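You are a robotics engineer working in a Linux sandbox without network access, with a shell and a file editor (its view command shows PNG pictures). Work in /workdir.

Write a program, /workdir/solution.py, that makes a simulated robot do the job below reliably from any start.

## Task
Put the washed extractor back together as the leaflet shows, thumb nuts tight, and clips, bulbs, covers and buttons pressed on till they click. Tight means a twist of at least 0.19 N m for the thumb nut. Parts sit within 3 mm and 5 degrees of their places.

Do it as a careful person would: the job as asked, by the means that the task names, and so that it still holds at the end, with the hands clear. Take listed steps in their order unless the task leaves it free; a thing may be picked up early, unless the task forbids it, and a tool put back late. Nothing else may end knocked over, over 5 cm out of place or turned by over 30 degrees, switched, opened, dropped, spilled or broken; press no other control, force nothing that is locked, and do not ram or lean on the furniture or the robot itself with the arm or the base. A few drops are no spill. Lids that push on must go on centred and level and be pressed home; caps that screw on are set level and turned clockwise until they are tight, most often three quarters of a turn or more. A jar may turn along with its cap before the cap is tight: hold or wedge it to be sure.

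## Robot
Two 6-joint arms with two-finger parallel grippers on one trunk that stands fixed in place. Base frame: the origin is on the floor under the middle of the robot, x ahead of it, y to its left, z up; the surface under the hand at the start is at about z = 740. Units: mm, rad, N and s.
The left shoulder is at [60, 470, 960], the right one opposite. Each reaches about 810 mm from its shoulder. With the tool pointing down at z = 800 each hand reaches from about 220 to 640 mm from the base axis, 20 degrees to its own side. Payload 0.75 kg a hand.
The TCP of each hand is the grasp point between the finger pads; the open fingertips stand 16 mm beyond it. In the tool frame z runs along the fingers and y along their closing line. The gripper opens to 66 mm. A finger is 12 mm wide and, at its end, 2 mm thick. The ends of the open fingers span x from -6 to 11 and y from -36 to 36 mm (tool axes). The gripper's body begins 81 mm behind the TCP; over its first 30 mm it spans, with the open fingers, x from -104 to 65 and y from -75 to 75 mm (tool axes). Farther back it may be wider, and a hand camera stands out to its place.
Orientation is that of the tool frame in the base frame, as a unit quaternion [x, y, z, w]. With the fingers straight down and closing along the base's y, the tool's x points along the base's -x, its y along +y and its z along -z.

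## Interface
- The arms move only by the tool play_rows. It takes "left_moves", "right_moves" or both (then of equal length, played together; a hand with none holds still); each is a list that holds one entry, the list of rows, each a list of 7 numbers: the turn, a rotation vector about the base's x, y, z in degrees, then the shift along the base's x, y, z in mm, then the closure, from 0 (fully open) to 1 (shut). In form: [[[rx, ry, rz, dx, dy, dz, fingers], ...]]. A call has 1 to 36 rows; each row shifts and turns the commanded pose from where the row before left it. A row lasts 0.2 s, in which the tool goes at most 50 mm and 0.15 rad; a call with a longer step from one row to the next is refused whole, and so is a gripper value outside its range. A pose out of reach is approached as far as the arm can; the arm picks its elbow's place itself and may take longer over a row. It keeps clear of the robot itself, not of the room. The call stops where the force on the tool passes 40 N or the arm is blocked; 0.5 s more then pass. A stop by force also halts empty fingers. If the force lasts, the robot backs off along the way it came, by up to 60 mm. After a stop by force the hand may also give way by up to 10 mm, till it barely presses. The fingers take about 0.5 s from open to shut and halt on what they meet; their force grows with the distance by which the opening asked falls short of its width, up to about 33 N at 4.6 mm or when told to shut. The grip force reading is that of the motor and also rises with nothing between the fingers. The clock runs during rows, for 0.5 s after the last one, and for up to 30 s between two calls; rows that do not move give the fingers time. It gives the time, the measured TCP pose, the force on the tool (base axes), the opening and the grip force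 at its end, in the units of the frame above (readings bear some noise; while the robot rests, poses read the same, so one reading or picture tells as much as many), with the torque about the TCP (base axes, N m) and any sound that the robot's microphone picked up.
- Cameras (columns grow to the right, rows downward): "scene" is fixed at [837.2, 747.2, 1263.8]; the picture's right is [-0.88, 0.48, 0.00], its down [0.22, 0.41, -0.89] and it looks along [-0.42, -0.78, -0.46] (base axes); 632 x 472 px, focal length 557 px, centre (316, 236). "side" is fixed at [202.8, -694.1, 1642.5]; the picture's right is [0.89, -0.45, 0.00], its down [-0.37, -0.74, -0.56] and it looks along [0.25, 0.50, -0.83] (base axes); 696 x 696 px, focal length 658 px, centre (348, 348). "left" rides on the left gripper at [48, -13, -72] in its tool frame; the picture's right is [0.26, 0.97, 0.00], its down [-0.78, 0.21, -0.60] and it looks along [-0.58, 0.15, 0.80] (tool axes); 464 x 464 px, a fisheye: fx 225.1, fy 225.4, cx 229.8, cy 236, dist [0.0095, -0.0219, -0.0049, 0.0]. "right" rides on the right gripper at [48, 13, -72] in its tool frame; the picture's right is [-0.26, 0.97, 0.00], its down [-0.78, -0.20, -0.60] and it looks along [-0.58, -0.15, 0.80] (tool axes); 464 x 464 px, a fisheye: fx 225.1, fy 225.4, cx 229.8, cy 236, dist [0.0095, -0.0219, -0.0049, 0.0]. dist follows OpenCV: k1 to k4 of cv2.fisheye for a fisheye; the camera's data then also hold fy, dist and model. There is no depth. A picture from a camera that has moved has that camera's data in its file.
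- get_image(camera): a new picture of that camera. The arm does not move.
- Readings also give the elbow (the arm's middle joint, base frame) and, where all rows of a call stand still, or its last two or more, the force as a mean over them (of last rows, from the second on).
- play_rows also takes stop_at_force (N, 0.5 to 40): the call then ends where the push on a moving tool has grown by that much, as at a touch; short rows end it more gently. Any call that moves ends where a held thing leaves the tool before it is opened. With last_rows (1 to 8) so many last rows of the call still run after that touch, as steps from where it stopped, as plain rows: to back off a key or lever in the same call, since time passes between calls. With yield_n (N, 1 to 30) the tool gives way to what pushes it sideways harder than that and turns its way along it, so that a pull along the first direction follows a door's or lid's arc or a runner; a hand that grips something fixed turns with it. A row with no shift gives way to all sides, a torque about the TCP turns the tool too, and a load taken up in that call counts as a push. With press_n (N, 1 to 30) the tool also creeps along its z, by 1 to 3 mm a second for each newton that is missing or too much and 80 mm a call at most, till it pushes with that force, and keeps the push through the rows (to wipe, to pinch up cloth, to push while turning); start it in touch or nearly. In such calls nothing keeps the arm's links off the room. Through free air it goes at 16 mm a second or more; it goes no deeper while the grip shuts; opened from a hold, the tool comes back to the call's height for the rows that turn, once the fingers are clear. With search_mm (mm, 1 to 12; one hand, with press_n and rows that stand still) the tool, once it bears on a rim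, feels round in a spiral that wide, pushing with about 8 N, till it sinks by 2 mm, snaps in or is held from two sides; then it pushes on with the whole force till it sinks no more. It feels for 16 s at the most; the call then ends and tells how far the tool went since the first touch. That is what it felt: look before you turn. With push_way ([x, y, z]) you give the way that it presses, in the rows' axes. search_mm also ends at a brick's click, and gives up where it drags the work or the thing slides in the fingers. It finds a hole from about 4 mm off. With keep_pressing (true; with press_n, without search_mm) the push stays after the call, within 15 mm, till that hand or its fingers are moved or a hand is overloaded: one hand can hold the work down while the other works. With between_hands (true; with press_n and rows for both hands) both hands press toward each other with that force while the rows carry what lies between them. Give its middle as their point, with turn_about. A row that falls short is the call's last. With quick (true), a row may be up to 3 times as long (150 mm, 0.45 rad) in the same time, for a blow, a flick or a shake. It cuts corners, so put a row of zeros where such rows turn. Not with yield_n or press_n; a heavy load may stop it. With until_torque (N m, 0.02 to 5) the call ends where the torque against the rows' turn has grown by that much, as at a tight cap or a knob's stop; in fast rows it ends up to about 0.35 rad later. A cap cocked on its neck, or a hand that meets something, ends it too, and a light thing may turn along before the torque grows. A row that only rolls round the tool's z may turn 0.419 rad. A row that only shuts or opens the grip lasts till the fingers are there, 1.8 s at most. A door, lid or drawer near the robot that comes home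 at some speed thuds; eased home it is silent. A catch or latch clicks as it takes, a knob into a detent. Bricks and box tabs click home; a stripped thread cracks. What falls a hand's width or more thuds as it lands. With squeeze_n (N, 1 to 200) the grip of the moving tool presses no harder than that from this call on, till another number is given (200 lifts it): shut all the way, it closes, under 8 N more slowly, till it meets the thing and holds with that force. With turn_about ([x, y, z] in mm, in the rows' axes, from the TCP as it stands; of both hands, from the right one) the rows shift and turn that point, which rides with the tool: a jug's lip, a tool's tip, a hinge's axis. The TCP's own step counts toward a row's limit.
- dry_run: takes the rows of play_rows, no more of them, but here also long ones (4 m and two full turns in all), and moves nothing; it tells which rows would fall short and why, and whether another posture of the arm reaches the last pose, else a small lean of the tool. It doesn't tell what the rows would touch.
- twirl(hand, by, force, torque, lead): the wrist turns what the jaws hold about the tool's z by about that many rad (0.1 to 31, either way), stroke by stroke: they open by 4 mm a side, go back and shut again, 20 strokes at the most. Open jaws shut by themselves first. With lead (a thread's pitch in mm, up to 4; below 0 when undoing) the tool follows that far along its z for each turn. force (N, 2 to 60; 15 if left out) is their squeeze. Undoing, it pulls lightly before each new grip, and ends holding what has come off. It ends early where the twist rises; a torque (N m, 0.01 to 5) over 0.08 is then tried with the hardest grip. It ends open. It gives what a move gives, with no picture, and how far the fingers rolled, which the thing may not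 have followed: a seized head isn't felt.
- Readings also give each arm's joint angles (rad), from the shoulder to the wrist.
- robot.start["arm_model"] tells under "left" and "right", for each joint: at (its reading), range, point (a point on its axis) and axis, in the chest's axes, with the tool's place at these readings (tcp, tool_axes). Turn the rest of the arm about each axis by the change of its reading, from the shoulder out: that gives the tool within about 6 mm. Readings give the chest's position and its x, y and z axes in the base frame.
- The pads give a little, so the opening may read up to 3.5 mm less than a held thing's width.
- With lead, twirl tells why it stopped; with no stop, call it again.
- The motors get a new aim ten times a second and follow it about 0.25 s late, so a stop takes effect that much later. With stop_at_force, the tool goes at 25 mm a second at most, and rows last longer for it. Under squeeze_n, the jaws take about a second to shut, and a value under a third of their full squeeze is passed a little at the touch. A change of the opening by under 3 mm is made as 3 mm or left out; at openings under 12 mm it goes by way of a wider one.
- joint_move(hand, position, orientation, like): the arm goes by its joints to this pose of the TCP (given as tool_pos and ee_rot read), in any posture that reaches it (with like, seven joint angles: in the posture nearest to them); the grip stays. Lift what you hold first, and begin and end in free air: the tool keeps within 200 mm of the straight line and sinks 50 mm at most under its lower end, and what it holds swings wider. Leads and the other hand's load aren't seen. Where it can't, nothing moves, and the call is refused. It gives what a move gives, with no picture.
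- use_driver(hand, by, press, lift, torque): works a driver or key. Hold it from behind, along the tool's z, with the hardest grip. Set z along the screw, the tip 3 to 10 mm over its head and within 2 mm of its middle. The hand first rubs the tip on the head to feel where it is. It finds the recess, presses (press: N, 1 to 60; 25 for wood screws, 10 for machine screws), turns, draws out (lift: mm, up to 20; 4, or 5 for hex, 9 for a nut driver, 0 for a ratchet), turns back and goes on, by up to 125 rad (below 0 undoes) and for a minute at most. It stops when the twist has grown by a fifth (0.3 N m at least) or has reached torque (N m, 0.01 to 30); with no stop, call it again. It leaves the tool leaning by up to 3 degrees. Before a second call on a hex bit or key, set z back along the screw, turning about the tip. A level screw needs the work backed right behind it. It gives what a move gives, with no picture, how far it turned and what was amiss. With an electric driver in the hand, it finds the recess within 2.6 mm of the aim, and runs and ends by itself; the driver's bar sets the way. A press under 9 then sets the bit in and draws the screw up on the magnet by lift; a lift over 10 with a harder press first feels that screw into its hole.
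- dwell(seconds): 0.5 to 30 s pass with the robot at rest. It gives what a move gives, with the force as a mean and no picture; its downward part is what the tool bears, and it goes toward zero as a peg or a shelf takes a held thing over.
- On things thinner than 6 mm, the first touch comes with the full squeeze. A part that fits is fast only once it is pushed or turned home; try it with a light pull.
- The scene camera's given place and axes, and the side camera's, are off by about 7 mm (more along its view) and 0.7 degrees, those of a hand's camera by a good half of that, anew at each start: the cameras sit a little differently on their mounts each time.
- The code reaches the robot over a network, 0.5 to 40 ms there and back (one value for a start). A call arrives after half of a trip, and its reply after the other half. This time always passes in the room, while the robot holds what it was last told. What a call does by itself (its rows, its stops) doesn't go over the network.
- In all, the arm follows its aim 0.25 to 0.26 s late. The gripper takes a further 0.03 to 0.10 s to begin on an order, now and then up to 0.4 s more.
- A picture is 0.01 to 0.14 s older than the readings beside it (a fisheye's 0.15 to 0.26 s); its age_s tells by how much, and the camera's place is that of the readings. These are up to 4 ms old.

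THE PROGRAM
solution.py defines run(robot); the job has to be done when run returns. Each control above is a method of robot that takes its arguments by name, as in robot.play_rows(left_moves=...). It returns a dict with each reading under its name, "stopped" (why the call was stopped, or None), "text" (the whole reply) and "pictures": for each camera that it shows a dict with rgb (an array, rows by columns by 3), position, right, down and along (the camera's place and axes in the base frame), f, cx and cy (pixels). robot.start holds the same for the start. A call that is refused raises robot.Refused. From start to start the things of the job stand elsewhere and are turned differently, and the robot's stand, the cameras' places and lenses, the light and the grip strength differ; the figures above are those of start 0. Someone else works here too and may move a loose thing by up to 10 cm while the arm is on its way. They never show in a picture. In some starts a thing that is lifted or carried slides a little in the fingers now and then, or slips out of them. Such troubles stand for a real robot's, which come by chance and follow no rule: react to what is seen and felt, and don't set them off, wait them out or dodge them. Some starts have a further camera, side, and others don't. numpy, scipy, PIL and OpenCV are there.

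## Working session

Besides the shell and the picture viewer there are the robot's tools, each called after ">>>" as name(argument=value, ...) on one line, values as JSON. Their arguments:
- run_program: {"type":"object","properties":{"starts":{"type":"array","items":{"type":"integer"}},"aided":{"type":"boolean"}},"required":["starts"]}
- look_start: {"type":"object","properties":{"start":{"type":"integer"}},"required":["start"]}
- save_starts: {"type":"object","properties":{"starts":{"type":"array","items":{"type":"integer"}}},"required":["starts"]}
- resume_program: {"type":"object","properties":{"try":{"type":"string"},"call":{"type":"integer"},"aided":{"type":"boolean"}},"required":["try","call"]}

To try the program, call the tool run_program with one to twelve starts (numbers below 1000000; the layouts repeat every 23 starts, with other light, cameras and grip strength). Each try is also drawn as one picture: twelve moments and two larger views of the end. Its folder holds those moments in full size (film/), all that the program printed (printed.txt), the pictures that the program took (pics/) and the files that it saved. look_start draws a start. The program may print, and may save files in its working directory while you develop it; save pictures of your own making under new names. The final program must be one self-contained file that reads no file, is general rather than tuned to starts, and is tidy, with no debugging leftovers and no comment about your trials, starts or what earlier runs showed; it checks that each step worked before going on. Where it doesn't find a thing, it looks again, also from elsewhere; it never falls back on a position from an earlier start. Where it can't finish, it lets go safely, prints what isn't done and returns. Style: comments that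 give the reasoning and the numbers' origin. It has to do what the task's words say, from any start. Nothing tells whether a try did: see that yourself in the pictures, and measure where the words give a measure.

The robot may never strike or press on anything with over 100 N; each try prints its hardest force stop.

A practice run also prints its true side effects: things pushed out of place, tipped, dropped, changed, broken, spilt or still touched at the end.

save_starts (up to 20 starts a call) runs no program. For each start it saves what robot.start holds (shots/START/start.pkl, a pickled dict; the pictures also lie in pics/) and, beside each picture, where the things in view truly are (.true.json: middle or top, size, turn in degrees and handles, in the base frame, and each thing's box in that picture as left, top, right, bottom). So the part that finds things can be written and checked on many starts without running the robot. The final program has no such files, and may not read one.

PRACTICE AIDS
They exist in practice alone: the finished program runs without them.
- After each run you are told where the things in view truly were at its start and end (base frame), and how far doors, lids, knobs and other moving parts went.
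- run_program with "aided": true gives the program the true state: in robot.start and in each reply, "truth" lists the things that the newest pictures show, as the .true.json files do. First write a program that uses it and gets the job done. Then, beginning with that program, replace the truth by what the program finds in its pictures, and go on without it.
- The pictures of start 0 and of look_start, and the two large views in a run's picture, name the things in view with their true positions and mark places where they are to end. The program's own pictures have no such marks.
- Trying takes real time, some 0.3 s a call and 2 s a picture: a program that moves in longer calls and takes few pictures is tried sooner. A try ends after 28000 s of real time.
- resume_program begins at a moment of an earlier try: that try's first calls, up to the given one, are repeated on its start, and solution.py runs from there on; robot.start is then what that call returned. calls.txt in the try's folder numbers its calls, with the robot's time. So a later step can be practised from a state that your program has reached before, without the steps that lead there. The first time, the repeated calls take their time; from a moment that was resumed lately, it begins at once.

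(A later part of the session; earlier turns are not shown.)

```bash
cd /workdir && ls && wc -l src/*.py && cat tools/build.sh && cat src/10_geometry.py src/20_picture.py
```

```text
data
dev
pics
runs
shots
solution.py
src
src_bak_016
start0
tools
v
   201 src/10_geometry.py
   254 src/20_picture.py
    90 src/30_body.py
   253 src/35_parts.py
   236 src/40_arm.py
    72 src/60_survey.py
   122 src/65_scene.py
   205 src/70_plan.py
   285 src/72_planner.py
    33 src/75_steps.py
   349 src/80_carry.py
   262 src/90_job.py
  2362 total
#!/bin/bash
cd /workdir; cat src/*.py > dev/main.py; python3 -c "import sys; sys.path.insert(0,'dev'); import main"
import copy
import dataclasses
import functools
import itertools

import cv2
import numpy as np
from scipy.optimize import least_squares
from scipy.spatial.transform import Rotation

# ----------------------------------------------------------------------------------------------
# Poses (4 x 4, mm) and the arm's kinematics
# ----------------------------------------------------------------------------------------------

DEG = np.pi / 180
UP = np.array([0.0, 0.0, 1.0])


def rot_x(a):
    c, s = np.cos(a), np.sin(a)
    return np.array([[1, 0, 0], [0, c, -s], [0, s, c]])


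def rot_y(a):
    c, s = np.cos(a), np.sin(a)
    return np.array([[c, 0, s], [0, 1, 0], [-s, 0, c]])


def rot_z(a):
    c, s = np.cos(a), np.sin(a)
    return np.array([[c, -s, 0], [s, c, 0], [0, 0, 1]])


def to_rotvec(R):
    return Rotation.from_matrix(R).as_rotvec()


def from_rotvec(v):
    return cv2.Rodrigues(np.array(v, float))[0]


def pose(R=None, p=(0, 0, 0)):
    T = np.eye(4)
    T[:3, 3] = p
    if R is not None:
        T[:3, :3] = R
    return T


def inverse(T):
    return pose(T[:3, :3].T, -T[:3, :3].T @ T[:3, 3])


def apply(T, points):
    return np.asarray(points, float) @ T[:3, :3].T + T[:3, 3]


def shifted(T, d):
    return pose(T[:3, :3], T[:3, 3] + d)


def raised(T, height):
    return shifted(T, height * UP)


def turned(T, R, about):
    """T after the base-frame rotation R about a point."""
    return pose(R @ T[:3, :3], about + R @ (T[:3, 3] - about))


def small(x):
    """The pose of a shift and a rotation vector."""
    return pose(from_rotvec(x[3:]), x[:3])


def gap(A, B):
    """Shift and rotation vector from A to B, in A's own axes."""
    D = inverse(A) @ B
    return np.r_[D[:3, 3], to_rotvec(D[:3, :3])]


def norm(v):
    return float(np.linalg.norm(v))


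def wrap(a, period=2 * np.pi):
    return (a + period / 2) % period - period / 2


def yaw_of(T):
    return np.arctan2(T[1, 0], T[0, 0])


def lean_of(T):
    return np.arccos(np.clip(T[2, 2], -1, 1))


def tool_axes(heading, tilt):
    """Closing line level; the fingers point down and, by tilt, toward the heading."""
    return rot_z(heading) @ rot_y(np.pi - tilt)


def toward(heading):
    return np.array([np.cos(heading), np.sin(heading), 0.0])


def heading_of(T):
    return np.arctan2(-T[0, 1], T[1, 1])


class Kinematics:
    """Waist, shoulder, elbow and a roll-pitch-roll wrist; all sizes from the robot's arm_model."""

    def __init__(self, model, chest):
        real = [0, 1, 3, 4, 5, 6]  # the third of the seven listed joints does not move
        points, at = np.array(model["point"]) + chest, np.array(model["at"])
        self.limits = np.array(model["range"])[real]
        self.shoulder = points[1]
        self.sense = np.sign(model["axis"][0][2])  # one arm is the mirror image of the other
        upper = points[3] - points[1]
        self.upper, self.fore = norm(upper), norm(points[5] - points[3])
        self.hand = norm(model["tcp"] + chest - points[5])
        out = rot_z(self.sense * at[0])[:, 0]
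        self.bend = np.arctan2(upper @ out, upper[2]) - at[1]  # the upper arm is cranked

    def links(self, q):
        """The tool's pose, the joints' axes and a point on each."""
        s = self.sense
        waist = rot_z(s * q[0])
        elbow = self.shoulder + waist @ rot_y(q[1] + self.bend)[:, 2] * self.upper
        fore = waist @ rot_y(q[1] + q[2])
        wrist = elbow + fore[:, 2] * self.fore
        rolled = fore @ rot_z(s * q[3])
        R = rolled @ rot_y(q[4]) @ rot_z(s * q[5])
        axes = [s * UP, waist[:, 1], waist[:, 1], s * fore[:, 2], rolled[:, 1], s * R[:, 2]]
        points = [self.shoulder, self.shoulder, elbow, wrist, wrist, wrist]
        return pose(R, wrist + R[:, 2] * self.hand), np.array(axes), np.array(points)

    def forward(self, q):
        return self.links(q)[0]

    def jacobian(self, q, point):
        _, axes, points = self.links(q)
        return np.vstack([np.cross(axes, point - points).T, axes.T])

    def wrist(self, T):
        return T[..., :3, 3] - T[..., :3, 2] * self.hand - self.shoulder

    def bearing(self, p):
        return np.arctan2(p[1] - self.shoulder[1], p[0] - self.shoulder[0])

    def solve(self, T):
        """Joint angles with the elbow up, for a pose or a stack of them. A pose too far away gives
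        the stretched arm."""
        (x, y, z), a, b, s = self.wrist(T).T, self.upper, self.fore, self.sense
        bearing = np.arctan2(y, x)
        elbow = np.arccos(np.clip((x * x + y * y + z * z - a * a - b * b) / (2 * a * b), -1, 1))
        lift = np.arctan2(np.hypot(x, y), z) - np.arctan2(b * np.sin(elbow), a + b * np.cos(elbow))
        cb, sb, cp, sp = np.cos(bearing), np.sin(bearing), np.cos(lift + elbow), np.sin(lift + elbow)
        forearm = np.array([[cb * cp, sb * cp, -sp], [-sb, cb, 0 * cb], [cb * sp, sb * sp, cp]])
        M = np.einsum("ij...,...jk->ik...", forearm, T[..., :3, :3])
        return np.array([s * bearing, lift - self.bend, elbow + self.bend, s * np.arctan2(M[1, 2], M[0, 2]),
                         np.arccos(np.clip(M[2, 2], -1, 1)), s * np.arctan2(M[2, 1], -M[2, 0])]).T

    def reach_left(self, T):
        """How many mm farther out the wrist could go: till the arm is stretched or, low down, till
        the shoulder is at its end (a degree of it is worth 3 mm there)."""
        return np.minimum(self.upper + self.fore - 3 - np.linalg.norm(self.wrist(T), axis=-1),
                          3 * ((self.limits[1, 1] - self.solve(T).T[1]) / DEG - 1.5))

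    def spare(self, T):
        """The reach left; below 0 for a pose to keep out of. Near a straight wrist the arm flips
        it, and the last joint needs room to turn."""
        q = self.solve(T).T / DEG
        return np.where((14 < q[4]) & (q[4] < 118) & (abs(q[3]) < 115) & (abs(q[5]) < 167) & (q[2] < 170), self.reach_left(T), -1.0)

    def straight(self, A, B, step=25.0):
        """Poses along a line from A to B, without A."""
        d, w = B[:3, 3] - A[:3, 3], to_rotvec(B[:3, :3] @ A[:3, :3].T)
        n = int(max(norm(d) / step, norm(w) / 0.1)) + 1
        return [pose(from_rotvec(w * t) @ A[:3, :3], A[:3, 3] + d * t) for t in np.arange(1, n + 1) / n]

    def swing(self, A, B):
        """Poses from A to B, without A, with the wrist going round the shoulder. Such a way stays
        in reach, keeps a held part level and never winds the last joint past its end."""
        ends, tilts = [], []
        for T in (A, B):
            w = self.wrist(T)
            bearing = np.arctan2(w[1], w[0])
            ends.append(np.array([np.hypot(w[0], w[1]), w[2], bearing, wrap(heading_of(T) - bearing)]))
            tilts.append(rot_z(-heading_of(T)) @ T[:3, :3])
        change, tip = ends[1] - ends[0], to_rotvec(tilts[1] @ tilts[0].T)
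        turn = np.hypot(change[2] + change[3], norm(tip))
        length = norm([change[0], change[1], change[2] * max(ends[0][0], ends[1][0])]) + self.hand * norm(tip)
        n, out = int(max(length / 35, turn / 0.12)) + 1, []
        for t in np.arange(1, n + 1) / n:
            r, z, bearing, roll = ends[0] + t * change
            R = rot_z(bearing + roll) @ from_rotvec(tip * t) @ tilts[0]
            out.append(pose(R, self.shoulder + [r * np.cos(bearing), r * np.sin(bearing), z] + R[:, 2] * self.hand))
        return out

# ----------------------------------------------------------------------------------------------
# Shapes. A solid is an upright cylinder or box; an edge sample is a point and a tangent, with the
# top face on the tangent's left.
# ----------------------------------------------------------------------------------------------

def line(a, b, step=4.0):
    a, b = np.array(a, float), np.array(b, float)
    count = max(2, int(norm(b - a) / step))
    share = (np.arange(count)[:, None] + 1) / (count + 1)
    return np.hstack([a + share * (b - a), np.tile((b - a) / norm(b - a), (count, 1))])


def circle(x, y, z, r, step=3.0):
    a = np.linspace(0, 2 * np.pi, max(16, int(2 * np.pi * r / step)), endpoint=False)
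    return np.stack([x + r * np.cos(a), y + r * np.sin(a), z + 0 * a, -np.sin(a), np.cos(a), 0 * a], 1)


def rectangle(x, y, z, half_x, half_y, step=4.0):
    corners = [(x + i * half_x, y + j * half_y, z) for i, j in ((-1, -1), (1, -1), (1, 1), (-1, 1))]
    return np.vstack([line(corners[i - 1], corners[i], step) for i in range(4)])


def hole(edges):
    return edges * [1, 1, 1, -1, -1, -1]


class Cylinder:
    def __init__(self, radius, low, high, x=0.0, y=0.0):
        self.radius, self.low, self.high, self.middle = radius, low, high, np.array([x, y])

    def rim(self, z):
        return circle(*self.middle, z, self.radius, max(2.0, self.radius / 10))

    def uprights(self, eye):
        """Where the side's outline stands as seen from the eye."""
        d = eye[:2] - self.middle
        half = np.arccos(min(self.radius / (norm(d) + 1e-9), 1))
        return [self.middle + self.radius * rot_z(np.arctan2(d[1], d[0]) + s * half)[:2, 0] for s in (-1, 1)]

    def beside(self, P):
        return np.hypot(*(P[:, :2] - self.middle).T) - self.radius

    def crossing(self, P, D):
        """The stretch of each ray P + t D that lies within the outline."""
        p, d = P[:, :2] - self.middle, D[:, :2]
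        a, b = (d * d).sum(1) + 1e-12, (p * d).sum(1)
        root = np.sqrt(np.maximum(b * b - a * ((p * p).sum(1) - self.radius ** 2), 0))
        return (-b - root) / a, (-b + root) / a


class Box:
    def __init__(self, half_x, half_y, low, high, x=0.0, y=0.0, corner=0.0):
        self.half, self.low, self.high, self.middle = np.array([half_x, half_y]), low, high, np.array([x, y])
        self.corner = corner  # the radius of its upright edges

    def rim(self, z):
        edges = rectangle(*self.middle, z, *self.half)
        return edges[self.beside(edges) < 0.2]

    def uprights(self, eye):
        axes = [self.middle + (self.half - self.corner) * (i, j) for i in (-1, 1) for j in (-1, 1)]
        return [u for a in axes for u in Cylinder(self.corner, 0, 0, *a).uprights(eye)] if self.corner else axes

    def beside(self, P):
        d = np.abs(P[:, :2] - self.middle) - self.half + self.corner
        return np.hypot(*np.maximum(d, 0).T) + np.minimum(d.max(1), 0) - self.corner

    def crossing(self, P, D):
        ends = (np.array([-self.half, self.half])[:, None] + self.middle - P[:, :2]) / (D[:, :2] + 1e-9)
        return ends.min(0).max(1), ends.max(0).min(1)


def distance(solids, P):
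    """From each point to the nearest solid; below zero inside one."""
    out = np.full(len(P), np.inf)
    for solid in solids:
        a, b = solid.beside(P), np.maximum(solid.low - P[:, 2], P[:, 2] - solid.high)
        out = np.minimum(out, np.hypot(np.maximum(a, 0), np.maximum(b, 0)) + np.minimum(np.maximum(a, b), 0))
    return out


def hidden(solids, P, eye):
    """Which points have more than a millimetre of solid between them and the eye."""
    D = eye - P
    length, out = np.linalg.norm(D, axis=1), np.zeros(len(P), bool)
    for solid in solids:
        enter, leave = solid.crossing(P, D)
        ends = (np.array([[solid.low], [solid.high]]) - P[:, 2]) / (D[:, 2] + 1e-9)
        inside = np.minimum(np.minimum(leave, ends.max(0)), 1) - np.maximum(np.maximum(enter, ends.min(0)), 0)
        out |= inside * length > 1
    return out


def outline(solids, others, eye):
    """The edge samples that bound some solids as seen from the eye, less those behind others."""
    E = np.vstack([s.rim(z) for s in solids for z in (s.low, s.high)]
                  + [line((*u, s.low), (*u, s.high), 2) for s in solids if s.high - s.low > 4 for u in s.uprights(eye)])
    across = np.cross(eye - E[:, :3], E[:, 3:])
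    across /= np.linalg.norm(across, axis=1, keepdims=True) + 1e-9
    left, right = (hidden(solids, 2 * (E[:, :3] + 0.6 * s * across) - eye, eye) for s in (1, -1))
    return np.where(right[:, None], hole(E), E)[(left != right) & ~hidden(others, E[:, :3], eye)]


# ----------------------------------------------------------------------------------------------
# Pictures and edge fitting
# ----------------------------------------------------------------------------------------------

MESH = "mesh"  # as a tone: the picture's texture


class Picture:
    """A hand camera's fisheye picture. Points are given in the camera's frame."""

    def __init__(self, data):
        self.raw = np.asarray(data["rgb"], np.uint8)
        self.cast = np.ones(3, np.float32)
        self.focal = np.array([data["f"], data.get("fy", data["f"])])
        self.centre = np.array([data["cx"], data["cy"]])
        self.dist = np.array(data["dist"])
        axes = np.array([data["right"], data["down"], data["along"]]).T
        self.pose = self.given = pose(Rotation.from_matrix(axes).as_matrix(), data["position"])
        self.free = self.disc = np.zeros(self.raw.shape[:2], np.uint8)  # free: the lens's disc less the fingers
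        cv2.circle(self.disc, tuple(int(c) for c in self.centre), 233, 1, -1)
        self.disc[[0, 1, -2, -1]] = self.disc[:, [0, 1, -2, -1]] = 0

    def logs(self):
        """The logs of the colours, a little blurred; in them a contrast is the same in light and shade."""
        return cv2.GaussianBlur(np.log(self.raw + np.float32(15)), (0, 0), 0.8)

    def texture(self):
        """High on a mesh, which varies in two directions at once; low on faces and straight edges."""
        both = cv2.GaussianBlur(np.sqrt(cv2.cornerMinEigenVal(self.logs.mean(2), 5, 3).clip(0)), (0, 0), 2.2)
        return 150 * both / (cv2.blur(cv2.dilate(both, np.ones((21, 21))), (9, 9)) + 0.008)

    def pale(self):
        """High for white alone."""
        return np.minimum.reduce(cv2.split(self.raw)).astype(np.float32)

    def _stretch(self, angle):
        a, k = np.minimum(angle * angle, 1.7), self.dist
        return 1 + a * (k[0] + a * (k[1] + a * (k[2] + a * k[3])))

    def project(self, P):
        r = np.hypot(P[..., 0], P[..., 1]) + 1e-9
        angle = np.arctan2(r, P[..., 2])
        return P[..., :2] * (angle * self._stretch(angle) / r)[..., None] * self.focal + self.centre

    def ray(self, uv):
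        x = (np.asarray(uv, float) - self.centre) / self.focal
        angle = r = np.hypot(x[..., 0], x[..., 1]) + 1e-9
        for _ in range(6):
            angle = r / self._stretch(angle)
        return np.concatenate([x * (np.sin(angle) / r)[..., None], np.cos(angle)[..., None]], -1)

    @staticmethod
    def sample(image, uv):
        """The image's values at a list or a grid of pixels."""
        if not uv.size:
            return np.zeros(uv.shape[:-1] + image.shape[2:], image.dtype)
        if uv.ndim == 2:  # OpenCV takes rows of limited length
            return np.concatenate([Picture.sample(image, uv[None, i:i + 30000])[0] for i in range(0, len(uv), 30000)])
        return cv2.remap(image, uv.astype(np.float32), None, cv2.INTER_LINEAR)

    def pixels(self, points):
        """The pixels of points in the base frame."""
        return self.project(apply(inverse(self.pose), points))

    def unhidden(self, points, things):
        """Which points lie clear of the things, each its solids and its pose."""
        shown = np.ones(len(points), bool)
        for solids, T in things:
            back = inverse(T)
            shown &= ~hidden(solids, apply(back, points), apply(back, self.pose[:3, 3]))
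        return shown

    def sees(self, points, things=()):
        """Which points lie clear of the fingers too."""
        return (self.sample(self.free, self.pixels(points)) > 0) & self.unhidden(points, things)

    def strengths(self, T, edges, shifts, tone, contrast):
        """For each shift of a thing at T and each of its edge samples: how much of its contrast
        the picture has there (0 to 1), and whether the fingers leave it in view."""
        P = apply(T, edges[:, :3])
        along = self.pixels(P + 0.1 * edges[:, 3:] @ T[:3, :3].T) - self.pixels(P)
        across = 1.8 * along[:, ::-1] * [1, -1] / (np.linalg.norm(along, axis=1, keepdims=True) + 1e-9)
        uv, image = self.pixels(P + shifts[:, None]), self.texture if tone is MESH else self.logs
        step = self.sample(image, uv + across) - self.sample(image, uv - across)
        if tone is MESH:
            strength = step / 25
        else:
            strength = np.linalg.norm(step, axis=2) / 0.3 if tone is None else step @ np.float32(tone) / min(0.7 * contrast, 0.4)
        return strength.clip(0, 1), self.sample(self.free, uv)

    def offsets(self, T, edges, reach, tone):
        """For each edge sample of a thing at T (base frame): how far along its normal the picture
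        has an edge (px), how steep that is, and how the offset changes with a small motion of the
        thing in its own axes. With a tone (a mix of the colours, or an image) only a rise of it
        toward the face counts, without one any change of colour."""
        M = inverse(self.pose) @ T
        P = apply(M, edges[:, :3])
        uv = self.project(P)
        slopes = np.stack([self.project(P + 0.01 * axis) - uv for axis in M[:3, :3].T], 1) * 100
        along = (slopes * edges[:, 3:, None]).sum(1)
        along /= np.linalg.norm(along, axis=1, keepdims=True) + 1e-9
        normal = along[:, ::-1] * [1, -1]
        steps = np.arange(-reach - 1, reach + 1.01, 0.5)
        grid = uv[:, None] + steps[:, None] * normal[:, None]
        image = tone if isinstance(tone, np.ndarray) else self.texture if tone is MESH else self.raw
        profile = sum(self.sample(image, grid + k * along[:, None]).astype(np.float32) for k in (-0.8, 0, 0.8)) / 3
        if isinstance(tone, tuple):
            profile = profile @ (tone / self.cast)
        rise, at = (profile[:, 3:] - profile[:, :-3]) / 1.5, (steps[3:] + steps[:-3]) / 2
        if rise.ndim == 3:
            rise = np.linalg.norm(rise, axis=2)
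        peak = (rise[:, 1:-1] >= rise[:, :-2]) & (rise[:, 1:-1] > rise[:, 2:])
        merit = peak * np.maximum(rise[:, 1:-1], 0) * np.exp(-(at[1:-1] / reach) ** 2)
        best, row = merit.argmax(1) + 1, np.arange(len(uv))
        a, b, c = rise[row, best - 1], rise[row, best], rise[row, best + 1]
        offset = at[best] + np.clip(0.25 * (a - c) / np.minimum(a - 2 * b + c, -1e-6), -0.5, 0.5)
        shift = (slopes * normal[:, None]).sum(2)
        sharp = 0.45 if tone is MESH else 1  # a mesh's border is ragged
        return sharp * offset, b * (merit.max(1) > 0), sharp * np.hstack([shift, np.cross(edges[:, :3], shift)])


class Fit:
    """A thing's pose refined on the edges of a picture, looked for within so many pixels, round
    after round. `edges(T)` gives them, as pairs of samples and the tone that shows them. The prior
    is a pose and its spread along and about the given axes. Blur and shading make a thing look a
    little larger or smaller (`bleed`, in px, give or take `doubt`), which says nothing of its distance."""

    def __init__(self, picture, T, edges, reaches, prior, spread, axes=np.eye(3), bleed=0.0, doubt=0.01):
        own = np.eye(7) / np.r_[spread, doubt][:, None]
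        own[:6, :6] = own[:6, :6] @ np.kron(np.eye(2), axes.T @ T[:3, :3])
        stiffness = information = own.T @ own
        self.pose, self.support, self.count = T, 0.0, 0
        for reach in reaches:
            groups = [(samples[picture.sees(apply(self.pose, samples[:, :3]))], tone) for samples, tone in edges(self.pose)]
            seen = [picture.offsets(self.pose, samples, reach, tone) for samples, tone in groups if len(samples)]
            if not seen:
                break
            offset, slope, J = (np.concatenate(x) for x in zip(*seen))
            offset, J = offset + bleed, np.c_[J, np.ones(len(J))]
            trust, pull, x = np.clip((slope - 2.5) / 10, 0, 1), np.r_[gap(self.pose, prior), 0], np.zeros(7)  # grain stays under 2.5
            for share in (1, 0.5, 0.3, 0.2):  # outliers lose their say step by step
                weight = 2 * trust / (1 + ((offset - J @ x) / max(reach * share, 0.6)) ** 2) ** 2
                information = J.T @ (J * weight[:, None]) + stiffness
                x = np.linalg.solve(information, J.T @ (weight * offset) + stiffness @ pull)
            self.pose = self.pose @ small(x[:6])
            agree = np.minimum(4 * trust, 1) * (np.abs(offset - J @ x) < 0.9)
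            self.support, self.count = float(agree.mean()), len(offset)
        self.information = information[:6, :6]
```

```bash
cd /workdir && cat src/30_body.py
```

```text
# ----------------------------------------------------------------------------------------------
# The extractor's body, measured in the hand cameras' pictures. Its frame: x along the long side,
# y toward the back (away from the buttons), z = 0 in the top face.
# ----------------------------------------------------------------------------------------------

TABLE = 740.0
BODY_HEIGHT = 52.3
BODY_HALF = (179.5, 112.7)
FAN = (0.0, 32.3)
WELLS = [(-120.0, 32.3), (120.0, 32.3)]
POCKET = (62.1, -82.8)
STUDS = [(0.0, -32.7), (0.0, 97.3)]
PEGS = [(-120.0, -32.7), (120.0, -32.7)]
SOCKETS = [(-148.0, -81.0), (148.0, -81.0)]
DISCS = {"red": (-11.8, -79.9), "green": (-49.8, -79.9), "yellow": (-87.9, -79.9)}
OPENINGS = ([Cylinder(54.4, -40, 0, *FAN), Box(31.85, 18.9, -20, 0, *POCKET)] + [Box(42, 57.15, -30, 0, *w) for w in WELLS]
            + [Cylinder(13.4, 0, 0, *d) for d in DISCS.values()])
TOP_EDGES = np.vstack([rectangle(0, 0, 0, *BODY_HALF, 5)] + [hole(o.rim(0)) for o in OPENINGS])


class Casing(Box):
    def crossing(self, P, D):
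        """What lies in a well can be seen through its opening."""
        enter, leave = super().crossing(P, D)
        within = np.flatnonzero((self.beside(P) < 0) & (P[:, 2] < 0))
        if len(within):
            through = within[distance(OPENINGS, P[within] - D[within] * P[within, 2:] / D[within, 2:]) < 1e-6]
            leave[through] = enter[through]
        return enter, leave


BODY = [Casing(*BODY_HALF, -BODY_HEIGHT, 0)]


def level_grid(low, high, z, step):
    """Points on a level plane; rows go along y, columns along x."""
    x, y = np.meshgrid(np.arange(low[0], high[0], step), np.arange(low[1], high[1], step))
    return np.stack([x, y, np.full(x.shape, float(z))], -1)


def body_guesses(picture):
    """Rough poses of the body: where the picture, laid on the top face's plane, is white on the
    face and darker in its openings and round it."""
    step, z = 5.0, TABLE + BODY_HEIGHT
    grid = level_grid((0, -650), (950, 650), z, step)
    uv = picture.pixels(grid)
    pale, free = picture.sample(picture.pale(), uv), picture.sample(picture.free, uv)
    white = np.percentile(pale[free > 0], 95)
    evidence = (np.clip((pale / white - 0.8) / 0.12, -1, 1) * free).astype(np.float32)
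    window = level_grid((-240, -240), (241, 241), 0, step)
    found = []
    for yaw in np.arange(0, 360, 5) * DEG:
        P = window.reshape(-1, 3) @ rot_z(yaw)
        outside = BODY[0].beside(P)
        face = (outside < 0) & (distance(OPENINGS, P) > 0)
        template = np.where(face, 1, -1.0 * (outside < 20)).astype(np.float32).reshape(window.shape[:2])
        _, score, _, (column, row) = cv2.minMaxLoc(cv2.filter2D(evidence, -1, template, borderType=cv2.BORDER_CONSTANT))
        found.append((score, pose(rot_z(yaw), grid[row, column])))
    return [T for _, T in sorted(found, key=lambda f: -f[0])[:4]]


def fit_body(picture, guess, spread, reaches, things=()):
    """Fit the top face's edges. White spreads over a darker neighbour by about 0.28 px."""
    pale = picture.pale()
    return Fit(picture, guess, lambda T: [(TOP_EDGES[picture.unhidden(apply(T, TOP_EDGES[:, :3]), things)], pale)],
               reaches, guess, spread, bleed=0.28)


def colour_cast(pictures, body):
    """The colour that the white top face takes on, where it isn't overexposed."""
    spots = level_grid((-170, -105), (170, 105), 0, 8).reshape(-1, 3)
    spots = apply(body, spots[distance(OPENINGS, spots) > 6])
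    seen = np.vstack([p.sample(p.raw, p.pixels(spots[p.sees(spots)])) for p in pictures]).astype(np.float32)
    seen = seen[(seen.max(1) < 250) & (seen.min(1) > 120)]
    return np.median(seen / seen.mean(1, keepdims=True), 0) if len(seen) > 20 else np.ones(3, np.float32)


def search_body(picture, guesses, things=()):
    """The best fit from guesses that may be a few centimetres and degrees off."""
    best = None
    for guess in guesses:
        for shift in ((0, 0, 0), (0, 0, 15), (0, 0, -15), (12, 12, 0), (-12, 12, 0), (12, -12, 0), (-12, -12, 0)):
            fit = fit_body(picture, shifted(guess, shift), [30] * 3 + [0.1] * 3, (14, 10, 7, 5, 3, 2, 2), things)
            if best is None or fit.support * fit.count > best.support * best.count:
                best = fit
            if best.support > 0.8 and best.count > 150:
                return best
    return best
```

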